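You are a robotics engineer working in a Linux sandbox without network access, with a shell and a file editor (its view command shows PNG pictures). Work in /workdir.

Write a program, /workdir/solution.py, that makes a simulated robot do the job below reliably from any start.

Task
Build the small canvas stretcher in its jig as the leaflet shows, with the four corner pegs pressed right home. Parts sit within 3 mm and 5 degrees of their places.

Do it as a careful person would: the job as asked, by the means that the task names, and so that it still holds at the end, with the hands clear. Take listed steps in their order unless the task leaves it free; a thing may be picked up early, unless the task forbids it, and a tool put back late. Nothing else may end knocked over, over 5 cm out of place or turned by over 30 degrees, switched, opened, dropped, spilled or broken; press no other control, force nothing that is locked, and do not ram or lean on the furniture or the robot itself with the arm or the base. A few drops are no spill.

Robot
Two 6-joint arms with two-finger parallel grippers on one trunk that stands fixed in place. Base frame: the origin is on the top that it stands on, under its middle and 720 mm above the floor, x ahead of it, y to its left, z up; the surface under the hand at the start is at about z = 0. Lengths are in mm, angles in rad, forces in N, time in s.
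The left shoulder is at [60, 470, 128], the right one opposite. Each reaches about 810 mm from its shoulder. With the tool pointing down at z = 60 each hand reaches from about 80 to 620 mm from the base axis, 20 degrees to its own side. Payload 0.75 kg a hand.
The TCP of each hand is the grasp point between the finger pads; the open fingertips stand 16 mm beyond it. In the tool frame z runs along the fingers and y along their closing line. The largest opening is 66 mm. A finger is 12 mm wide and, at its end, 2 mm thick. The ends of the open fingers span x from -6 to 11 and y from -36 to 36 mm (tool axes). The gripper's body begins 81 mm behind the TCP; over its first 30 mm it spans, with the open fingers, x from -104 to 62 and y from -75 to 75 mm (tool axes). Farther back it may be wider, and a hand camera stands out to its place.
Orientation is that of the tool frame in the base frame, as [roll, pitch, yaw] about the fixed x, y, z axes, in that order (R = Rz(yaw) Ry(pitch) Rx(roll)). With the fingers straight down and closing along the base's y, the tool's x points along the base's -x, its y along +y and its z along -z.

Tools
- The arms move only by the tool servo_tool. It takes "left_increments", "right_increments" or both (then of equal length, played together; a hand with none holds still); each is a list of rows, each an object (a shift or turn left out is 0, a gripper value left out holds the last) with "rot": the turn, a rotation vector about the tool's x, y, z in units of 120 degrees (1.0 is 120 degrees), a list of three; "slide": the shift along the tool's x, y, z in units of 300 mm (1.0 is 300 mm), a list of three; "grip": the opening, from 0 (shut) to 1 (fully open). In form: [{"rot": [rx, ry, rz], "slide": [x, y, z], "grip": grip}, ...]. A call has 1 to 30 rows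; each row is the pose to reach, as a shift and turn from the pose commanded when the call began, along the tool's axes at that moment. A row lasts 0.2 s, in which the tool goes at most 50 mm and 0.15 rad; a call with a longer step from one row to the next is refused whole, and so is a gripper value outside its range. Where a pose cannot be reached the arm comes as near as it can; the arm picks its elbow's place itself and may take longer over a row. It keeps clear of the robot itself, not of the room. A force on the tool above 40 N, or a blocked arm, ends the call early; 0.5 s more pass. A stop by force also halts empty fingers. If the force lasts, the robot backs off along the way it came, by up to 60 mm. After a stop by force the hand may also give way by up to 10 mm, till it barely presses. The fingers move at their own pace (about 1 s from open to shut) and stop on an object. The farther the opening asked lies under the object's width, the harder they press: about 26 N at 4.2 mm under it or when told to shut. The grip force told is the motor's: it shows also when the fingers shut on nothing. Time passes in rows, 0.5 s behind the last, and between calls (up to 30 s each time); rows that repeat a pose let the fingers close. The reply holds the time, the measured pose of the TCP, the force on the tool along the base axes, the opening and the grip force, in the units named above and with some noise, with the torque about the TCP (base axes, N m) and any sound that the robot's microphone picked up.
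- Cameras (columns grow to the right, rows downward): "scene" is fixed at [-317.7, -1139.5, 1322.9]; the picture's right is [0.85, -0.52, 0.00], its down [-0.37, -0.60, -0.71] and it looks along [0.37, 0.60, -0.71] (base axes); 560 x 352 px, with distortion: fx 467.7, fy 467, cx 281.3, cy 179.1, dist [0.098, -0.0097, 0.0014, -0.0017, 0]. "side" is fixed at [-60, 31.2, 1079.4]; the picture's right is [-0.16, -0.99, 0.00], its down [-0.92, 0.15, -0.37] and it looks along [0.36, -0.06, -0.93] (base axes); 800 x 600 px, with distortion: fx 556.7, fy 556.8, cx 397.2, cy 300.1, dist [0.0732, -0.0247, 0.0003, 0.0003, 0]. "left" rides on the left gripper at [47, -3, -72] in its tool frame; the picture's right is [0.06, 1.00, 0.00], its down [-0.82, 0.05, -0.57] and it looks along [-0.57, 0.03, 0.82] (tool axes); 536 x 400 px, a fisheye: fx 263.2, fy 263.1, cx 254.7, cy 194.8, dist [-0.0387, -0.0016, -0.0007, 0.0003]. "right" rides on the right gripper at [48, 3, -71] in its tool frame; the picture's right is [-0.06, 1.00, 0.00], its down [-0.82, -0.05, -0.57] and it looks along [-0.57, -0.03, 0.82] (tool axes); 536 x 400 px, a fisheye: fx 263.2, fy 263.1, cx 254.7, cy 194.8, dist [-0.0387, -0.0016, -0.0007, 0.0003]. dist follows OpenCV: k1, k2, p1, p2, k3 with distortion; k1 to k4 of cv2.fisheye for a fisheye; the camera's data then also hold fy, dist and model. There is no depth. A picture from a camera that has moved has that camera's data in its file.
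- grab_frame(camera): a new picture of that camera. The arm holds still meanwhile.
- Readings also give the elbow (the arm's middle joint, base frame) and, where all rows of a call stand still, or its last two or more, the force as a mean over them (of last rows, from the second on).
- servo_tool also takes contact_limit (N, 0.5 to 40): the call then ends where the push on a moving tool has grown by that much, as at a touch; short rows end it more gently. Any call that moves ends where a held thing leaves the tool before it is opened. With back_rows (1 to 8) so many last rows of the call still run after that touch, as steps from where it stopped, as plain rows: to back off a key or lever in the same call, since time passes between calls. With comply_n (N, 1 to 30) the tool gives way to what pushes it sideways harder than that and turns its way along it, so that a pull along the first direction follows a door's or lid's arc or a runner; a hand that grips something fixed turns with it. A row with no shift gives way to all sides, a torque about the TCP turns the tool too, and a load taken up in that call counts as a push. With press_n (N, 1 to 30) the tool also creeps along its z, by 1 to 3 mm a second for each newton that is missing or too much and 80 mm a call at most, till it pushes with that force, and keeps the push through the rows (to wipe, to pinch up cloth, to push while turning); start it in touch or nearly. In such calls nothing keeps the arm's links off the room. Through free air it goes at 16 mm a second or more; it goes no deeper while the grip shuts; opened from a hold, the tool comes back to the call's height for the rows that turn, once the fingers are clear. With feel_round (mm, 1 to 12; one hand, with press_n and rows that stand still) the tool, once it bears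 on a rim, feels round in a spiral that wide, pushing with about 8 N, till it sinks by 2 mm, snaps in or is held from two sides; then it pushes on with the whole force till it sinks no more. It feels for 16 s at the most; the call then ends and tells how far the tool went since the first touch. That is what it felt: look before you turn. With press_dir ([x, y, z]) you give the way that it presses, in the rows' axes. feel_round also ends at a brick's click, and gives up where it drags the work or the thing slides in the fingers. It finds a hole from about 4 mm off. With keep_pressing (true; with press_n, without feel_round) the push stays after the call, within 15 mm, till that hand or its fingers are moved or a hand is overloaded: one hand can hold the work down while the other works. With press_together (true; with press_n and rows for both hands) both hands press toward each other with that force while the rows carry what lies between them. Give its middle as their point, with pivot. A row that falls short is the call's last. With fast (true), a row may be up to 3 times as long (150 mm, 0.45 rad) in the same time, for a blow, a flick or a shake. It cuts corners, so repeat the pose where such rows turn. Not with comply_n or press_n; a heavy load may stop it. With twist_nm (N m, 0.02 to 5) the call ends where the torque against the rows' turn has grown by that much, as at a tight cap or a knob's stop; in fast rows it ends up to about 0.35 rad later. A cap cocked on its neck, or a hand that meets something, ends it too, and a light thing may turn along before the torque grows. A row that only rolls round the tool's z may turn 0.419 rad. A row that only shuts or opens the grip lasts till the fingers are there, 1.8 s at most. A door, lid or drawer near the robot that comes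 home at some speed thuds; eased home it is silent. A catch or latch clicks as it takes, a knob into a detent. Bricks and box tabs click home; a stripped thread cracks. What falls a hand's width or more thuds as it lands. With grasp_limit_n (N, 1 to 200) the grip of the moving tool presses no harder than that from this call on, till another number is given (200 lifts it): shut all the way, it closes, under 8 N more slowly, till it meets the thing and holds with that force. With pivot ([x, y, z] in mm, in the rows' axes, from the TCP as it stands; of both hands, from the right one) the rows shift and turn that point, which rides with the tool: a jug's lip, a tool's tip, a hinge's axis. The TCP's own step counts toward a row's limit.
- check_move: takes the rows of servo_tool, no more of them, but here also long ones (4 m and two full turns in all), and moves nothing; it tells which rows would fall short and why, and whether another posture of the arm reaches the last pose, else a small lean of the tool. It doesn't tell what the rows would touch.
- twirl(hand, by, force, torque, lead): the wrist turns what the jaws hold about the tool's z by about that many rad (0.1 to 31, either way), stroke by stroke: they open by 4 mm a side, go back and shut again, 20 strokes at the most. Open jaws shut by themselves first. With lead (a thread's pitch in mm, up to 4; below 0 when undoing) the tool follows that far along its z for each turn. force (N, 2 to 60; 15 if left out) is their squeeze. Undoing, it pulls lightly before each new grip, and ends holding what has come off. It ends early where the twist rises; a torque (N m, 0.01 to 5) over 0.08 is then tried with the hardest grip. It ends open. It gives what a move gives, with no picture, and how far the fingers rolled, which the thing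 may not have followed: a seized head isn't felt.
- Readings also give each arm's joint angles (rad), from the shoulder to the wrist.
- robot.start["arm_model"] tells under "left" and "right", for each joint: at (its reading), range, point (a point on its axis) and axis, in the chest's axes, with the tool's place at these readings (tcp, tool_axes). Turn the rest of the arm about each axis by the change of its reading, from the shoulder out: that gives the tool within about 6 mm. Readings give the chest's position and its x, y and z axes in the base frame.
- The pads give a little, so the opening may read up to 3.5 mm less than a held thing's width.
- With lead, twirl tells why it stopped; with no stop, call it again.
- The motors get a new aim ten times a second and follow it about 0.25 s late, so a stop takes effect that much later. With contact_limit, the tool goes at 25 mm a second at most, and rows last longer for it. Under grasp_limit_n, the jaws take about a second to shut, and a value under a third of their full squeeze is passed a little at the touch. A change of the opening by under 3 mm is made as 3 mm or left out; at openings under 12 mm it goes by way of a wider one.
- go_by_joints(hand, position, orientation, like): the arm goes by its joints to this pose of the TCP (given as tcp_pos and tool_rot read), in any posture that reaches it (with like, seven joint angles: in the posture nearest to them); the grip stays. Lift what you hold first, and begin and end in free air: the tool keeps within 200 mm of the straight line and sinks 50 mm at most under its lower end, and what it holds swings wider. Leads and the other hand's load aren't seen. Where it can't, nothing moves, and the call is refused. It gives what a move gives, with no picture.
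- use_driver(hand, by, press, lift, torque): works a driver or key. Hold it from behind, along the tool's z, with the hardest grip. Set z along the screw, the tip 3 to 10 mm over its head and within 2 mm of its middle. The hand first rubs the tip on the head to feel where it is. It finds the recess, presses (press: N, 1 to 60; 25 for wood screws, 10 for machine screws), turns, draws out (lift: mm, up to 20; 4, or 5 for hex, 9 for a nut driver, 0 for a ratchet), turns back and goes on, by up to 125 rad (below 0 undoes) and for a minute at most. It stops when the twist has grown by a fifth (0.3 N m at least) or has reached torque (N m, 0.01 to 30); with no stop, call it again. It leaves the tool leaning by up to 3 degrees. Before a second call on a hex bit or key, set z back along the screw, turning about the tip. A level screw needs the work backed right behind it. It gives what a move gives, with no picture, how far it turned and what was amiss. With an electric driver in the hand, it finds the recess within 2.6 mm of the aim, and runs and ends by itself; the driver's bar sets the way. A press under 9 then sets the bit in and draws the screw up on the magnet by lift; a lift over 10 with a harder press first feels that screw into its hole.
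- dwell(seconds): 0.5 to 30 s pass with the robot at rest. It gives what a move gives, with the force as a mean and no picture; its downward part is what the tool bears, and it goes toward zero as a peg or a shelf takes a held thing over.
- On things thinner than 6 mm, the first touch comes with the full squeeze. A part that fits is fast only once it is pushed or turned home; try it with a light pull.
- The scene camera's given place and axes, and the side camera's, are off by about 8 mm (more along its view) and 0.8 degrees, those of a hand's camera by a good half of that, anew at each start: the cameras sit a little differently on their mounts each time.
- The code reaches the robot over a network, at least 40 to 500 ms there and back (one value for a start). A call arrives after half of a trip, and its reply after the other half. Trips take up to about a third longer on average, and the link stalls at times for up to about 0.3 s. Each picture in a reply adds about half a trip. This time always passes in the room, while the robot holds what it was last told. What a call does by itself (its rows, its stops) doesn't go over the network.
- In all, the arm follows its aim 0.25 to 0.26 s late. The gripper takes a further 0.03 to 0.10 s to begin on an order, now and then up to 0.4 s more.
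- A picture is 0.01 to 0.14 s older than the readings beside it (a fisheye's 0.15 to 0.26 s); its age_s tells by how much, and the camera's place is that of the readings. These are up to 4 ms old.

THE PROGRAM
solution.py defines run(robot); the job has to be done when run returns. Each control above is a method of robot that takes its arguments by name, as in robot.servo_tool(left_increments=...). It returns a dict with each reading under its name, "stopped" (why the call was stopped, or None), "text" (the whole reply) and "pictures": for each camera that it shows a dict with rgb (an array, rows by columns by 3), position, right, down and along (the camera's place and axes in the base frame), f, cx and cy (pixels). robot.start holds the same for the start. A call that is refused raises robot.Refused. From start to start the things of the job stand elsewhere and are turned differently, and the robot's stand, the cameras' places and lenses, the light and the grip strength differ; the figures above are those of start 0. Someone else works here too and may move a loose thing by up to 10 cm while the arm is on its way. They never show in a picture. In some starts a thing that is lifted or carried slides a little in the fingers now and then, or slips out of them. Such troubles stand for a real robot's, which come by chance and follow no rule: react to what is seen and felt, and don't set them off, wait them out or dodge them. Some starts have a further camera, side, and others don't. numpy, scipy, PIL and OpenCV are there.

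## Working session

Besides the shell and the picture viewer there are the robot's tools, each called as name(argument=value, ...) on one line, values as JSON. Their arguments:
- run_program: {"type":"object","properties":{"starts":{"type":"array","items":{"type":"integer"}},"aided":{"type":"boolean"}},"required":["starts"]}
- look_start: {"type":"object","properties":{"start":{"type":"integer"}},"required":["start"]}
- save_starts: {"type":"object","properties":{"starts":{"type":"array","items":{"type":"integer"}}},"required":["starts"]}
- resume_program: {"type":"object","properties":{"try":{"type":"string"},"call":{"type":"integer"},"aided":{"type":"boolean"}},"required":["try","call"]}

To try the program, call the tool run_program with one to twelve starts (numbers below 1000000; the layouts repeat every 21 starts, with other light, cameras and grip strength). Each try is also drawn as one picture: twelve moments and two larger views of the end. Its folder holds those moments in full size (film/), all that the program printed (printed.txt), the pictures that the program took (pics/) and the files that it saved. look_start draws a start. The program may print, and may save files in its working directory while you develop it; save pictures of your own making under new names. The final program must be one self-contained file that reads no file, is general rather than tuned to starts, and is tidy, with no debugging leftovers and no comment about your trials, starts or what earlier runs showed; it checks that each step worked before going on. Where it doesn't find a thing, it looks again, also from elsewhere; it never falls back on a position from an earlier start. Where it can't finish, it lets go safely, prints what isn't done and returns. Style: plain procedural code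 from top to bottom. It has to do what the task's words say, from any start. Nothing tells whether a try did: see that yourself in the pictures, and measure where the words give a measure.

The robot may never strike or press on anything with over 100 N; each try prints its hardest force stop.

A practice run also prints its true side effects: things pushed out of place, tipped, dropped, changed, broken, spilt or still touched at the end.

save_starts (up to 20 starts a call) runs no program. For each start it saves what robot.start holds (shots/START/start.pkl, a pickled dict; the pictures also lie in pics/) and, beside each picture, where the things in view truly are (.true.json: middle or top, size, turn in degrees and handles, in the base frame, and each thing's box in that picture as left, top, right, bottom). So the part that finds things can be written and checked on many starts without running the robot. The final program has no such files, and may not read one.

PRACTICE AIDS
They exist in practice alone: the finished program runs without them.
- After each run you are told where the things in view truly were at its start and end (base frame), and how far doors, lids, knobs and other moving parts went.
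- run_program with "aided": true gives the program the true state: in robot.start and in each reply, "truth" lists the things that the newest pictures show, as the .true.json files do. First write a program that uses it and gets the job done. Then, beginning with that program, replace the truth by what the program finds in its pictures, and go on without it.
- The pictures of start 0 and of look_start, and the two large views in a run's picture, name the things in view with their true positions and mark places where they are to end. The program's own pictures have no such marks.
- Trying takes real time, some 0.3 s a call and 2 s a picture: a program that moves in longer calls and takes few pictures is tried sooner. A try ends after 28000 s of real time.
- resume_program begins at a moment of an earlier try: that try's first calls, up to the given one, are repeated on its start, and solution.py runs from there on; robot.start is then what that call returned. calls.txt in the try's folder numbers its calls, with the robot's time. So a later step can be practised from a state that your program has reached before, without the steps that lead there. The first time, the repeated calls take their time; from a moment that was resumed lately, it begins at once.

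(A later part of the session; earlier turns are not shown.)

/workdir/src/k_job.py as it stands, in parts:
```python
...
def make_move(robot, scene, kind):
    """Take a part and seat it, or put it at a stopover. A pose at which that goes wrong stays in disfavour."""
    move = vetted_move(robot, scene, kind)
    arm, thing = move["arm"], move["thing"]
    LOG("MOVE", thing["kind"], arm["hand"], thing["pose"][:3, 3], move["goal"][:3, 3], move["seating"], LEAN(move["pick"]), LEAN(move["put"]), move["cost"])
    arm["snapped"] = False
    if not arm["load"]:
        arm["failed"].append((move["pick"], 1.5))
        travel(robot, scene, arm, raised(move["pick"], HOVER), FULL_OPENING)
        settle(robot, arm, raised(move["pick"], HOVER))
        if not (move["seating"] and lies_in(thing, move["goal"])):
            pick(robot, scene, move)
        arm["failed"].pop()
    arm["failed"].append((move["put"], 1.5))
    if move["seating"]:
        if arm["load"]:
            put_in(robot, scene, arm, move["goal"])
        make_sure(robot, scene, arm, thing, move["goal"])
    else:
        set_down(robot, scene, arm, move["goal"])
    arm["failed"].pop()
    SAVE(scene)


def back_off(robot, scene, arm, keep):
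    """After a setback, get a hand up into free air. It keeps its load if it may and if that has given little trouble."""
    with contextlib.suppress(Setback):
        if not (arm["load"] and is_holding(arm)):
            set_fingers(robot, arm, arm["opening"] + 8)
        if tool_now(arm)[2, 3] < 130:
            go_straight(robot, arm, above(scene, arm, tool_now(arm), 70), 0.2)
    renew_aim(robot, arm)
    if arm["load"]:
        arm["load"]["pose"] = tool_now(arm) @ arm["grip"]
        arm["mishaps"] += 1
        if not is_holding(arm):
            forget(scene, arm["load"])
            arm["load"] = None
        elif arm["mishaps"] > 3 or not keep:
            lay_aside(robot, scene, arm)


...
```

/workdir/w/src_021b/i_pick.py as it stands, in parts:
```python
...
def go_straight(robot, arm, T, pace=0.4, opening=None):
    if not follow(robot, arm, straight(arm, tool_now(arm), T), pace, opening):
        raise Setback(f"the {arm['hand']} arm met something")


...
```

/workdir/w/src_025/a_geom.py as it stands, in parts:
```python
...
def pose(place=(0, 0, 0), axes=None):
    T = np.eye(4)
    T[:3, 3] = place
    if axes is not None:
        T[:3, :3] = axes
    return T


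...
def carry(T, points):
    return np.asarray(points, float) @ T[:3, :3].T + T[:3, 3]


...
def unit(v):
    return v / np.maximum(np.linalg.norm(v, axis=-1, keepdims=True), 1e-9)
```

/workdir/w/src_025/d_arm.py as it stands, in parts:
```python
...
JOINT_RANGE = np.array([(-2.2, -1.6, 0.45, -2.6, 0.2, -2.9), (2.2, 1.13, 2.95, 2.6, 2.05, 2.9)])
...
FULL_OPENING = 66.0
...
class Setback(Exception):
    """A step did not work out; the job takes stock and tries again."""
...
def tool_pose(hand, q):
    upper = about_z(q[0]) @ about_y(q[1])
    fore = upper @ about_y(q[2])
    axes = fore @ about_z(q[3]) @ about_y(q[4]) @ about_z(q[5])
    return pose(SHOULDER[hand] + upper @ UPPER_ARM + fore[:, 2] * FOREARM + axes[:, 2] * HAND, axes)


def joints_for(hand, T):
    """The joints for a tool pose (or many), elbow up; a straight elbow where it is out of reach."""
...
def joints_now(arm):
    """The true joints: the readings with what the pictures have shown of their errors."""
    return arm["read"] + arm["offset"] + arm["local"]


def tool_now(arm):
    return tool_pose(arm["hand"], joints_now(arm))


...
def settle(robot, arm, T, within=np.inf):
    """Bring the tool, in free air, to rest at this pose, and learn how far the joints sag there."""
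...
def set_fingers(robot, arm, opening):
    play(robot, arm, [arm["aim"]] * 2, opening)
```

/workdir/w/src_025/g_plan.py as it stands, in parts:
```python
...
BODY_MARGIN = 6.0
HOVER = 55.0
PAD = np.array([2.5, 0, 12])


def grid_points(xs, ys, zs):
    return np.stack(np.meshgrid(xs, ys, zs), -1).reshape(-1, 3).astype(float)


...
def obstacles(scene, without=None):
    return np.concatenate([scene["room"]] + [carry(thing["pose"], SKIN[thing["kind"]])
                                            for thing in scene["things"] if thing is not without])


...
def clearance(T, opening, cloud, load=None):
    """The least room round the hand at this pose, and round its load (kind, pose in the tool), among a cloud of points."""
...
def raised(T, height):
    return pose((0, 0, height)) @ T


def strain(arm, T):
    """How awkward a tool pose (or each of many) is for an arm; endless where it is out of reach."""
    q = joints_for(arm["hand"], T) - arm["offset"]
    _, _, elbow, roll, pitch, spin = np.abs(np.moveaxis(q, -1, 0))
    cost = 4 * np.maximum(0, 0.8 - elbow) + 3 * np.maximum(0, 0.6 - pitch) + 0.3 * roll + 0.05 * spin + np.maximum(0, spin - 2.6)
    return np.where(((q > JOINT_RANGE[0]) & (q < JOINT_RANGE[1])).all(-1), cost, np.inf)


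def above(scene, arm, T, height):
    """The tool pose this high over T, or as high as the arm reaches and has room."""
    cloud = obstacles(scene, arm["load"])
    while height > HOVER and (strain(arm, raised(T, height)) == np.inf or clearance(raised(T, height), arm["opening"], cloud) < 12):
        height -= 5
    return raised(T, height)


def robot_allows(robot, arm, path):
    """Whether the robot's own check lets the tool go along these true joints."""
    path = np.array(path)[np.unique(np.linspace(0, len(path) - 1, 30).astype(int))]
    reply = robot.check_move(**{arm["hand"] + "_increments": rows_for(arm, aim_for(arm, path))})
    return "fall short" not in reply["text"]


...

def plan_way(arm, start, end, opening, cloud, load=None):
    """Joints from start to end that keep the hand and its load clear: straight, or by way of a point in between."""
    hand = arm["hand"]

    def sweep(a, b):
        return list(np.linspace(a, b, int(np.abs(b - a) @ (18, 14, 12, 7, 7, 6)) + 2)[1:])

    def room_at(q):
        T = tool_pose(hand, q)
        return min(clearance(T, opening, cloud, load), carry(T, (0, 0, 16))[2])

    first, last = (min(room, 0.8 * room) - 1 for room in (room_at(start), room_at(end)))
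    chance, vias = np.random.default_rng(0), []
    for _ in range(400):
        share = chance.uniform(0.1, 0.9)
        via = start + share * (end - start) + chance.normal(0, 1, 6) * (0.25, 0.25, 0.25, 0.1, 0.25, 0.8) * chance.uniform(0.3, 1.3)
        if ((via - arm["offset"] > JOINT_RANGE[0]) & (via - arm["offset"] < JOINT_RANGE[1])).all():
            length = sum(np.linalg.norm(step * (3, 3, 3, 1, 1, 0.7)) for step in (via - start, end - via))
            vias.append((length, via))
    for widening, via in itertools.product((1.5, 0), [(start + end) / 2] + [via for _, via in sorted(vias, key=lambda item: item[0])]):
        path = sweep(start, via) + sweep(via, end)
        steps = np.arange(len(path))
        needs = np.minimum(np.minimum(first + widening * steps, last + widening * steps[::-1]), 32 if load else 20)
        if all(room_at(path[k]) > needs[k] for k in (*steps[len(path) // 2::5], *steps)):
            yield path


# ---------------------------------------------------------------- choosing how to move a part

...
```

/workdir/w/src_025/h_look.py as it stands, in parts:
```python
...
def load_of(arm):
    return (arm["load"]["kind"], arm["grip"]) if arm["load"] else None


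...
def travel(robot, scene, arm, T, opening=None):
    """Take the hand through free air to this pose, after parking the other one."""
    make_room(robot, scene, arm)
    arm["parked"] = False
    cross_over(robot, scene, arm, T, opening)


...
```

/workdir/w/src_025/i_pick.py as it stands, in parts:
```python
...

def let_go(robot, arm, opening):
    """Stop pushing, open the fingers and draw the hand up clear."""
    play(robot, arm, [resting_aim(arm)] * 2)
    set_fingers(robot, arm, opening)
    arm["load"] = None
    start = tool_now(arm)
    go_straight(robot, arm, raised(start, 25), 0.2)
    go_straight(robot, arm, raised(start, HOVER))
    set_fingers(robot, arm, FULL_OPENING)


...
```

View /workdir/w/m.png

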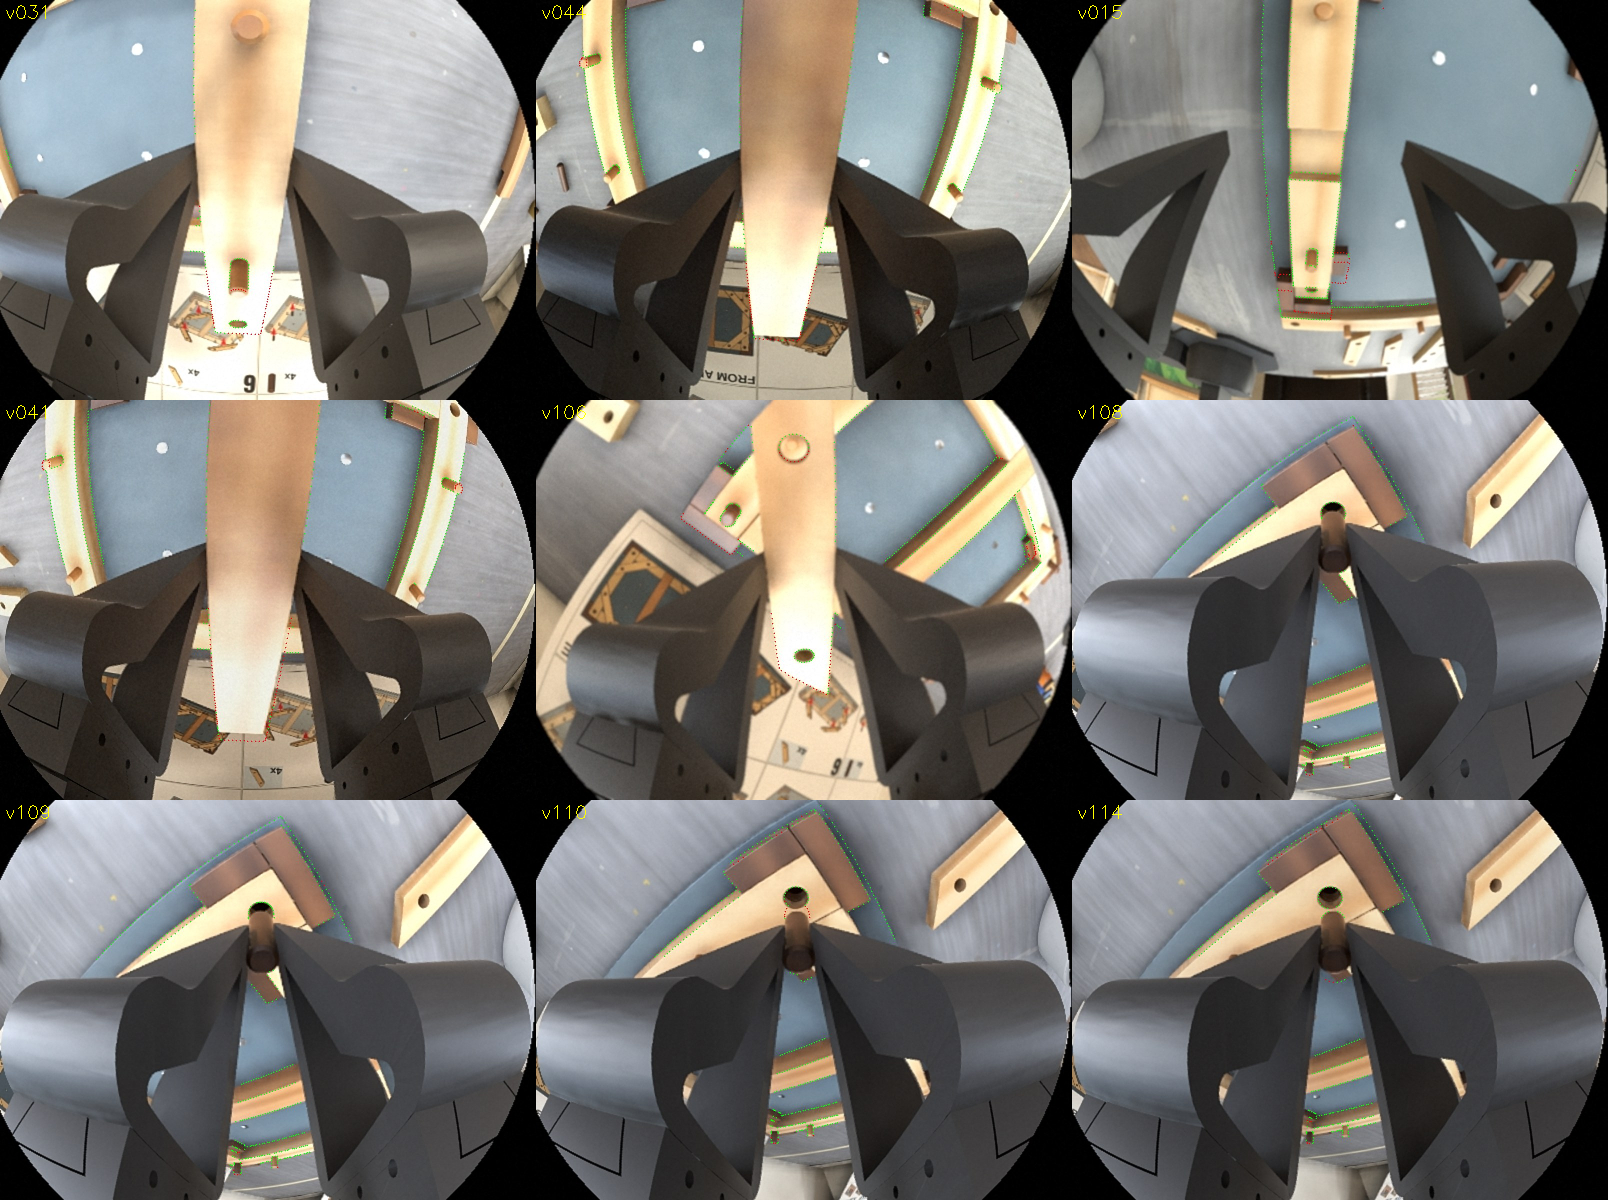

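```bash
cd /workdir; cp -r src w/src_026; python3 - <<'E'
import re
def sub(p,a,b,n=1):
    s=open(p).read(); assert s.count(a)>=1,(p,a); open(p,'w').write(s.replace(a,b) if n==0 else s.replace(a,b,n))
g='src/g_plan.py'; s=open(g).read()
i=s.index('def above('); j=s.index('def robot_allows(')
s=s[:i]+'''def above(scene, arm, T, height, least=HOVER):
    """The tool pose this high over T, or as high as the arm reaches and has room."""
    cloud = obstacles(scene, arm["load"])
    while height > least and (strain(arm, raised(T, height)) == np.inf or clearance(raised(T, height), arm["opening"], cloud) < 12):
        height -= 5
    return raised(T, max(height, least))


def widest(scene, T, least):
    """How far the fingers have room to open at this pose."""
    cloud = obstacles(scene)
    return next((opening for opening in np.arange(FULL_OPENING, least, -8) if clearance(T, opening, cloud) > 10), least)


'''+s[j:]
i=s.index('def plan_way('); j=s.index('# ---------------------------------------------------------------- choosing')
s=s[:i]+'''def into_the_open(arm, q, room_at):
    """Joints from q along the straight line that best leads the hand out of a tight spot; only q if it is in none."""
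    if room_at(q) >= ROOMY:
        return [q]
    start, least, best = tool_pose(arm["hand"], q), np.inf, None
    for way in unit(grid_points((-1, 0, 1), (0, -1, 1), (1, 0, -1))):
        path, cost = [q], 0
        while way.any() and cost < least:
            T = pose(10 * len(path) * way) @ start
            path.append(joints_for(arm["hand"], T))
            want = ROOMY - room_at(path[-1])
            cost += np.inf if strain(arm, T) == np.inf or len(path) > 20 else 10 + max(want, 0) ** 2
            if want <= 0 and cost < least:
                least, best = cost, path
    if best is None:
        raise Setback(f"no clear way for the {arm['hand']} arm")
    return best


def plan_way(arm, start, end, opening, cloud, load=None):
    """Ways of the joints from start to end that keep the hand and its load clear: straight, or round by other points."""
    hand = arm["hand"]

    def room_at(q):
        T = tool_pose(hand, q)
        return min(clearance(T, opening, cloud, load), carry(T, (0, 0, 16))[2])

    out, back = into_the_open(arm, start, room_at), into_the_open(arm, end, room_at)
    start, end, chance = out[-1], back[-1], np.random.default_rng(0)
    vias = [start + chance.uniform(0, 1) * (end - start) + chance.normal(0, chance.uniform(0.3, 1.3), 6) * (0.25, 0.25, 0.25, 0.1, 0.25, 0.8)
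            for _ in range(400)]
    drawn_in = [np.r_[q[0], np.array((-0.25, 1.65)) + arm["offset"][1:3], q[3:]] for q in (start, end)]
    routes = [[start, end], [start, *drawn_in, end]] + [[start, via, end] for via in vias + drawn_in
                                                        if ((via - arm["offset"] > JOINT_RANGE[0]) & (via - arm["offset"] < JOINT_RANGE[1])).all()]
    routes.sort(key=lambda route: np.linalg.norm(np.diff(route, axis=0) * (3, 3, 3, 1, 1, 0.7), axis=1).sum())
    first, last = 0.7 * room_at(start), 0.7 * room_at(end)
    for widening, route in itertools.product((1.5, 0), routes):
        path = [q for a, b in zip(route, route[1:]) for q in np.linspace(a, b, int(np.abs(b - a) @ (18, 14, 12, 7, 7, 6)) + 2)[1:]]
        steps = np.arange(len(path))
        needs = np.minimum(np.minimum(first + widening * steps, last + widening * steps[::-1]), 32 if load else 20)
        if all(room_at(path[k]) > needs[k] for k in (*steps[len(path) // 2::5], *steps)):
            yield out[1:] + path + back[-2::-1]


'''+s[j:]
s=s.replace('HOVER = 55.0\n','HOVER = 55.0\nROOMY = 22.0\n')
open(g,'w').write(s)
sub('src/k_job.py','''        if tool_now(arm)[2, 3] < 130:
            go_straight(robot, arm, above(scene, arm, tool_now(arm), 70), 0.2)''','''        height = tool_now(arm)[2, 3]
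        if height < 130:
            go_straight(robot, arm, above(scene, arm, tool_now(arm), 70, np.clip(80 - height, 0, HOVER)), 0.2)''')
sub('src/k_job.py','''        travel(robot, scene, arm, raised(move["pick"], HOVER), FULL_OPENING)
        settle(robot, arm, raised(move["pick"], HOVER))''','''        hover = raised(move["pick"], HOVER)
        travel(robot, scene, arm, hover, widest(scene, hover, move["opening"]))
        settle(robot, arm, hover)''')
sub('src/i_pick.py','def let_go(robot, arm, opening):','def let_go(robot, scene, arm, opening):')
sub('src/i_pick.py','''    go_straight(robot, arm, raised(start, HOVER))
    set_fingers(robot, arm, FULL_OPENING)''','''    go_straight(robot, arm, raised(start, HOVER))
    set_fingers(robot, arm, widest(scene, tool_now(arm), opening))''')
sub('src/i_pick.py','let_go(robot, arm,','let_go(robot, scene, arm,',0)
sub('src/j_seat.py','let_go(robot, arm,','let_go(robot, scene, arm,',0)
E
cat > q1.py <<'E'
from dev import *
for f in ('026_start28/s352','026_start28/s356','025_start1/s694'):
    _,sc=pickle.load(open('runs/%s.pkl'%f,'rb'))
    a=sc['arms'][1]; T=tool_now(a); cl=obstacles(sc,a['load'])
    goal=a['failed'][-1][0]; E=above(sc,a,goal,70); t0=time.time()
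    for path in itertools.islice(plan_way(a,joints_now(a),joints_for('right',E),a['opening'],cl,load_of(a)),1):
        print(f,len(path),time.time()-t0,T[:3,3],E[:3,3])
        print(np.array([clearance(tool_pose('right',q),9,cl,load_of(a)) for q in path]).round().astype(int))
        print(np.array([tool_pose('right',q)[:3,3] for q in path[::5]]).round().astype(int).tolist())
E
python3 q1.py
```

```text
026_start28/s356 77 3.9616405963897705 [ 574.27 -270.63  127.5 ] [215.56   7.5  133.68]
[ 4  9 16 23 23 23 24 28 33 39 48 46 47 45 45 45 44 44 44 43 43 44 45 45 45 46 48 49 47 49 50 52 51 53 56 55 58 58 62 62 65 65 60 55 49 45 43 42 44 47 51 53 56 58 59 61 55 54 54 53 54 56 58 60 61 61
 60 60 57 55 54 52 49 46 43 36 32]
[[564, -271, 128], [536, -271, 158], [535, -277, 238], [525, -245, 222], [513, -214, 208], [498, -186, 195], [481, -158, 183], [462, -133, 173], [441, -109, 164], [417, -86, 157], [391, -66, 150], [363, -47, 146], [332, -30, 142], [298, -15, 139], [262, -3, 136], [224, 6, 134]]
```

```bash
cd /workdir; ls; ls src; wc -l src/*; cat mk.sh; cat q1.py
```

```text
an3.py
ba.py
ba2.py
cal.py
crop.py
dev.py
devhead.py
e2.py
e3.py
e4.py
embed.py
ev.sh
fing.py
fing2.py
k2.py
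kfit.py
kin.py
lg.sh
mk.sh
mont.py
pics
q1.py
rect.py
runs
shots
solution.py
src
st1.py
start0
t1.py
t2.py
t3.py
t4.py
t5.py
t6.py
t7.py
t8.py
t9.py
w
x1.py
x2.py
x3.py
x4.py
x5.py
x6.py
x7.py
x8.py
a_geom.py
b_shapes.py
c_edges.py
d_arm.py
e_fit.py
f_find.py
g_plan.py
h_look.py
i_pick.py
j_seat.py
k_job.py
    64 src/a_geom.py
    80 src/b_shapes.py
   150 src/c_edges.py
   189 src/d_arm.py
   176 src/e_fit.py
   247 src/f_find.py
   382 src/g_plan.py
   249 src/h_look.py
   131 src/i_pick.py
   128 src/j_seat.py
   104 src/k_job.py
  1900 total
#!/bin/bash
cat src/*.py devhead.py "$@" > solution.py; python3 -m pyflakes solution.py 2>/dev/null | grep -v "imported but"; python3 -c "import ast;ast.parse(open('solution.py').read())"
from dev import *
for f in ('026_start28/s352','026_start28/s356','025_start1/s694'):
    _,sc=pickle.load(open('runs/%s.pkl'%f,'rb'))
    a=sc['arms'][1]; T=tool_now(a); cl=obstacles(sc,a['load'])
    goal=a['failed'][-1][0]; E=above(sc,a,goal,70); t0=time.time()
    for path in itertools.islice(plan_way(a,joints_now(a),joints_for('right',E),a['opening'],cl,load_of(a)),1):
        print(f,len(path),time.time()-t0,T[:3,3],E[:3,3])
        print(np.array([clearance(tool_pose('right',q),9,cl,load_of(a)) for q in path]).round().astype(int))
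        print(np.array([tool_pose('right',q)[:3,3] for q in path[::5]]).round().astype(int).tolist())
```

```bash
cd /workdir; cat src/a_geom.py src/b_shapes.py
```

```text
import contextlib
import itertools
import re

import cv2
import numpy as np
from scipy.linalg import block_diag
from scipy.optimize import least_squares, linprog
from scipy.spatial import cKDTree
from scipy.spatial.transform import Rotation

HANDS = ("left", "right")
UP = np.array([0.0, 0.0, 1.0])
DEG = np.pi / 180


# ---------------------------------------------------------------- poses (4 x 4, mm)

def pose(place=(0, 0, 0), axes=None):
    T = np.eye(4)
    T[:3, 3] = place
    if axes is not None:
        T[:3, :3] = axes
    return T


def turn(vector):
    return cv2.Rodrigues(np.array(vector, float))[0]


def turn_of(axes):
    return Rotation.from_matrix(axes).as_rotvec()


def flat(x, y, z=0.0, yaw=0.0):
    return pose((x, y, z), turn((0, 0, yaw)))


def yaw_of(T):
    return np.arctan2(T[1, 0], T[0, 0])


def wrap(angle, period=2 * np.pi):
    return (angle + period / 2) % period - period / 2


def inverse(T):
    return pose(-T[:3, :3].T @ T[:3, 3], T[:3, :3].T)


def carry(T, points):
    return np.asarray(points, float) @ T[:3, :3].T + T[:3, 3]


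def nudge(step):
    return pose(step[:3], turn(step[3:]))


def step_of(T):
    return np.r_[T[:3, 3], turn_of(T[:3, :3])]


def unit(v):
    return v / np.maximum(np.linalg.norm(v, axis=-1, keepdims=True), 1e-9)


# ---------------------------------------------------------------- shapes of the kit and the fingers

TABLE, PLATE, WOOD, WALNUT, BORE, CHERRY, PEG = range(7)
# Rough shade and hue (log of brightness, log of red over blue) of each paint on an upward and on a sideways face.
TINT = np.array([[(0, 0), (0, 0)], [(0, -0.6), (-1.0, -0.4)], [(1.1, 1.0), (0.2, 1.4)], [(-0.3, 0.9), (-1.3, 1.0)],
                 [(-0.6, 1.1), (-0.6, 1.1)], [(0.6, 1.4), (-0.2, 1.7)], [(-0.4, 0.9), (-0.4, 0.9)]])


def box(x0, x1, y0, y1, z0, z1, paint):
    (x0, x1), (y0, y1) = sorted((x0, x1)), sorted((y0, y1))
    return [(x0, y0), (x1, y0), (x1, y1), (x0, y1)], z0, z1, paint


def make_shape(prisms=(), rods=(), bores=()):
    """Upright prisms, upright rods (x, y, radius, z0, z1, paint) and the mouths of bores (x, y, radius, z)."""
    solids, points, tangents = [], [], []
    ring = np.arange(24) * np.pi / 12
    ring = np.c_[np.cos(ring), np.sin(ring)]
    rounds = [((x, y) + 1.004 * r * ring, z0, z1, paint) for x, y, r, z0, z1, paint in rods]
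    for number, (corners, z0, z1, paint) in enumerate(list(prisms) + rounds):
        corners = np.array(corners, float)
        ahead = np.roll(corners, -1, 0)
        out = unit(ahead - corners) @ [[0, -1], [1, 0]]
        normals = np.r_[np.c_[out, 0 * out[:, 0]], [UP, -UP]]
        offsets = np.r_[(out * corners).sum(1), z1, -z0]
        faces = np.round(normals @ (310, 73, 17) + offsets * 7.3) * 8 + paint
        if number >= len(prisms):
            faces[:-2] = faces[0]
        middle = np.r_[corners.mean(0), (z0 + z1) / 2]
        radius = np.hypot(np.linalg.norm(corners - middle[:2], axis=1).max(), (z1 - z0) / 2)
        solids.append((normals, offsets, faces, paint, middle, radius))
        for a, b in zip(corners, ahead) if number < len(prisms) else ():
            for start, end in (((*a, z0), (*b, z0)), ((*a, z1), (*b, z1)), ((*a, z0), (*a, z1))):
                along = np.subtract(end, start)
                count = max(2, round(np.linalg.norm(along) / 2.5))
                points.append(start + np.outer((np.arange(count) + 0.5) / count, along))
                tangents.append(np.tile(unit(along), (count, 1)))
    for x, y, r, z in [(x, y, r, z) for x, y, r, z0, z1, _ in rods for z in (z0, z1)] + list(bores):
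        points.append(np.c_[(x, y) + r * ring, np.full(len(ring), z)])
        tangents.append(np.c_[-ring[:, 1], ring[:, 0], np.zeros(len(ring))])
    return dict(solids=solids, prisms=list(prisms) + rounds, rods=list(rods), bores=list(bores),
                points=np.concatenate(points), tangents=np.concatenate(tangents))


def make_peg(bevel=1.15):
    """A peg: a rod with both ends bevelled."""
    shape = make_shape([], [(0, 0, 5, bevel - 18, 18 - bevel, PEG)])
    normals, offsets, faces, paint, middle, radius = shape["solids"][0]
    slants = np.concatenate([unit(normals[:-2] + end) for end in (UP, -UP)])
    shape["solids"] = [(np.r_[normals, slants], np.r_[offsets[:-2], 18, 18, np.full(len(slants), (23.02 - bevel) / np.sqrt(2))],
                        np.r_[faces, np.full(len(slants), faces[0])], paint, middle, radius + 1)]
    shape["points"] = np.r_[shape["points"], shape["points"] * (1 - bevel / 5, 1 - bevel / 5, 18 / (18 - bevel))]
    shape["tangents"] = np.tile(shape["tangents"], (2, 1))
    return shape


def make_kit():
    """The jig and the parts, each in its own axes: x along it, z up from its foot (a peg: along z, from its middle)."""
    ends, corners = (-1, 1), [(a, b) for a in (-1, 1) for b in (-1, 1)]
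    jig = [box(-137.5, 137.5, -167.5, 167.5, 0, 12, PLATE)]
    for a, b in corners:
        jig += [box(a * 120.5, a * 133.7, b * 116, b * 163.7, 12, 29.5, WALNUT),
                box(a * 86, a * 120.5, b * 150.5, b * 163.7, 12, 29.5, WALNUT),
                box(a * 77.2, a * 89.4, b * 85, b * 111.7, 12, 22, WALNUT)]
    return dict(
        jig=make_shape(jig),
        long=make_shape([box(-150, 150, -15, 15, 0, 9, WOOD)] + [box(a * 15.4, a * 119.5, -15, 15, 9, 18, WOOD) for a in ends],
                        [(a * 75, 0, 3.9, 18, 34, WOOD) for a in ends], [(a * 135, 0, 5.4, 9) for a in ends]),
        short=make_shape([box(-120, 120, -15, 15, 9, 18, WOOD), box(-89.5, 89.5, -15, 15, 0, 9, WOOD)],
                         [(a * 45, 0, 3.9, 18, 34, WOOD) for a in ends], [(a * 105, 0, 5.4, 18) for a in ends]),
        cross=make_shape([box(-120, 120, -15, 15, 9, 18, CHERRY), box(-89.5, 89.5, -15, 15, 0, 9, CHERRY)]),
        brace=make_shape([([(-75.6, -12), (75.6, -12), (51.6, 12), (-51.6, 12)], 0, 12, WOOD)], [],
                         [(a * 42.43, 0, 4.4, 12) for a in ends]),
        block=make_shape([box(-75, 75, -18, 18, 0, 18, WOOD)], [], [(x, 0, 5.6, 18) for x in (-60, -20, 20, 60)]),
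        peg=make_peg())


KIT = make_kit()
```

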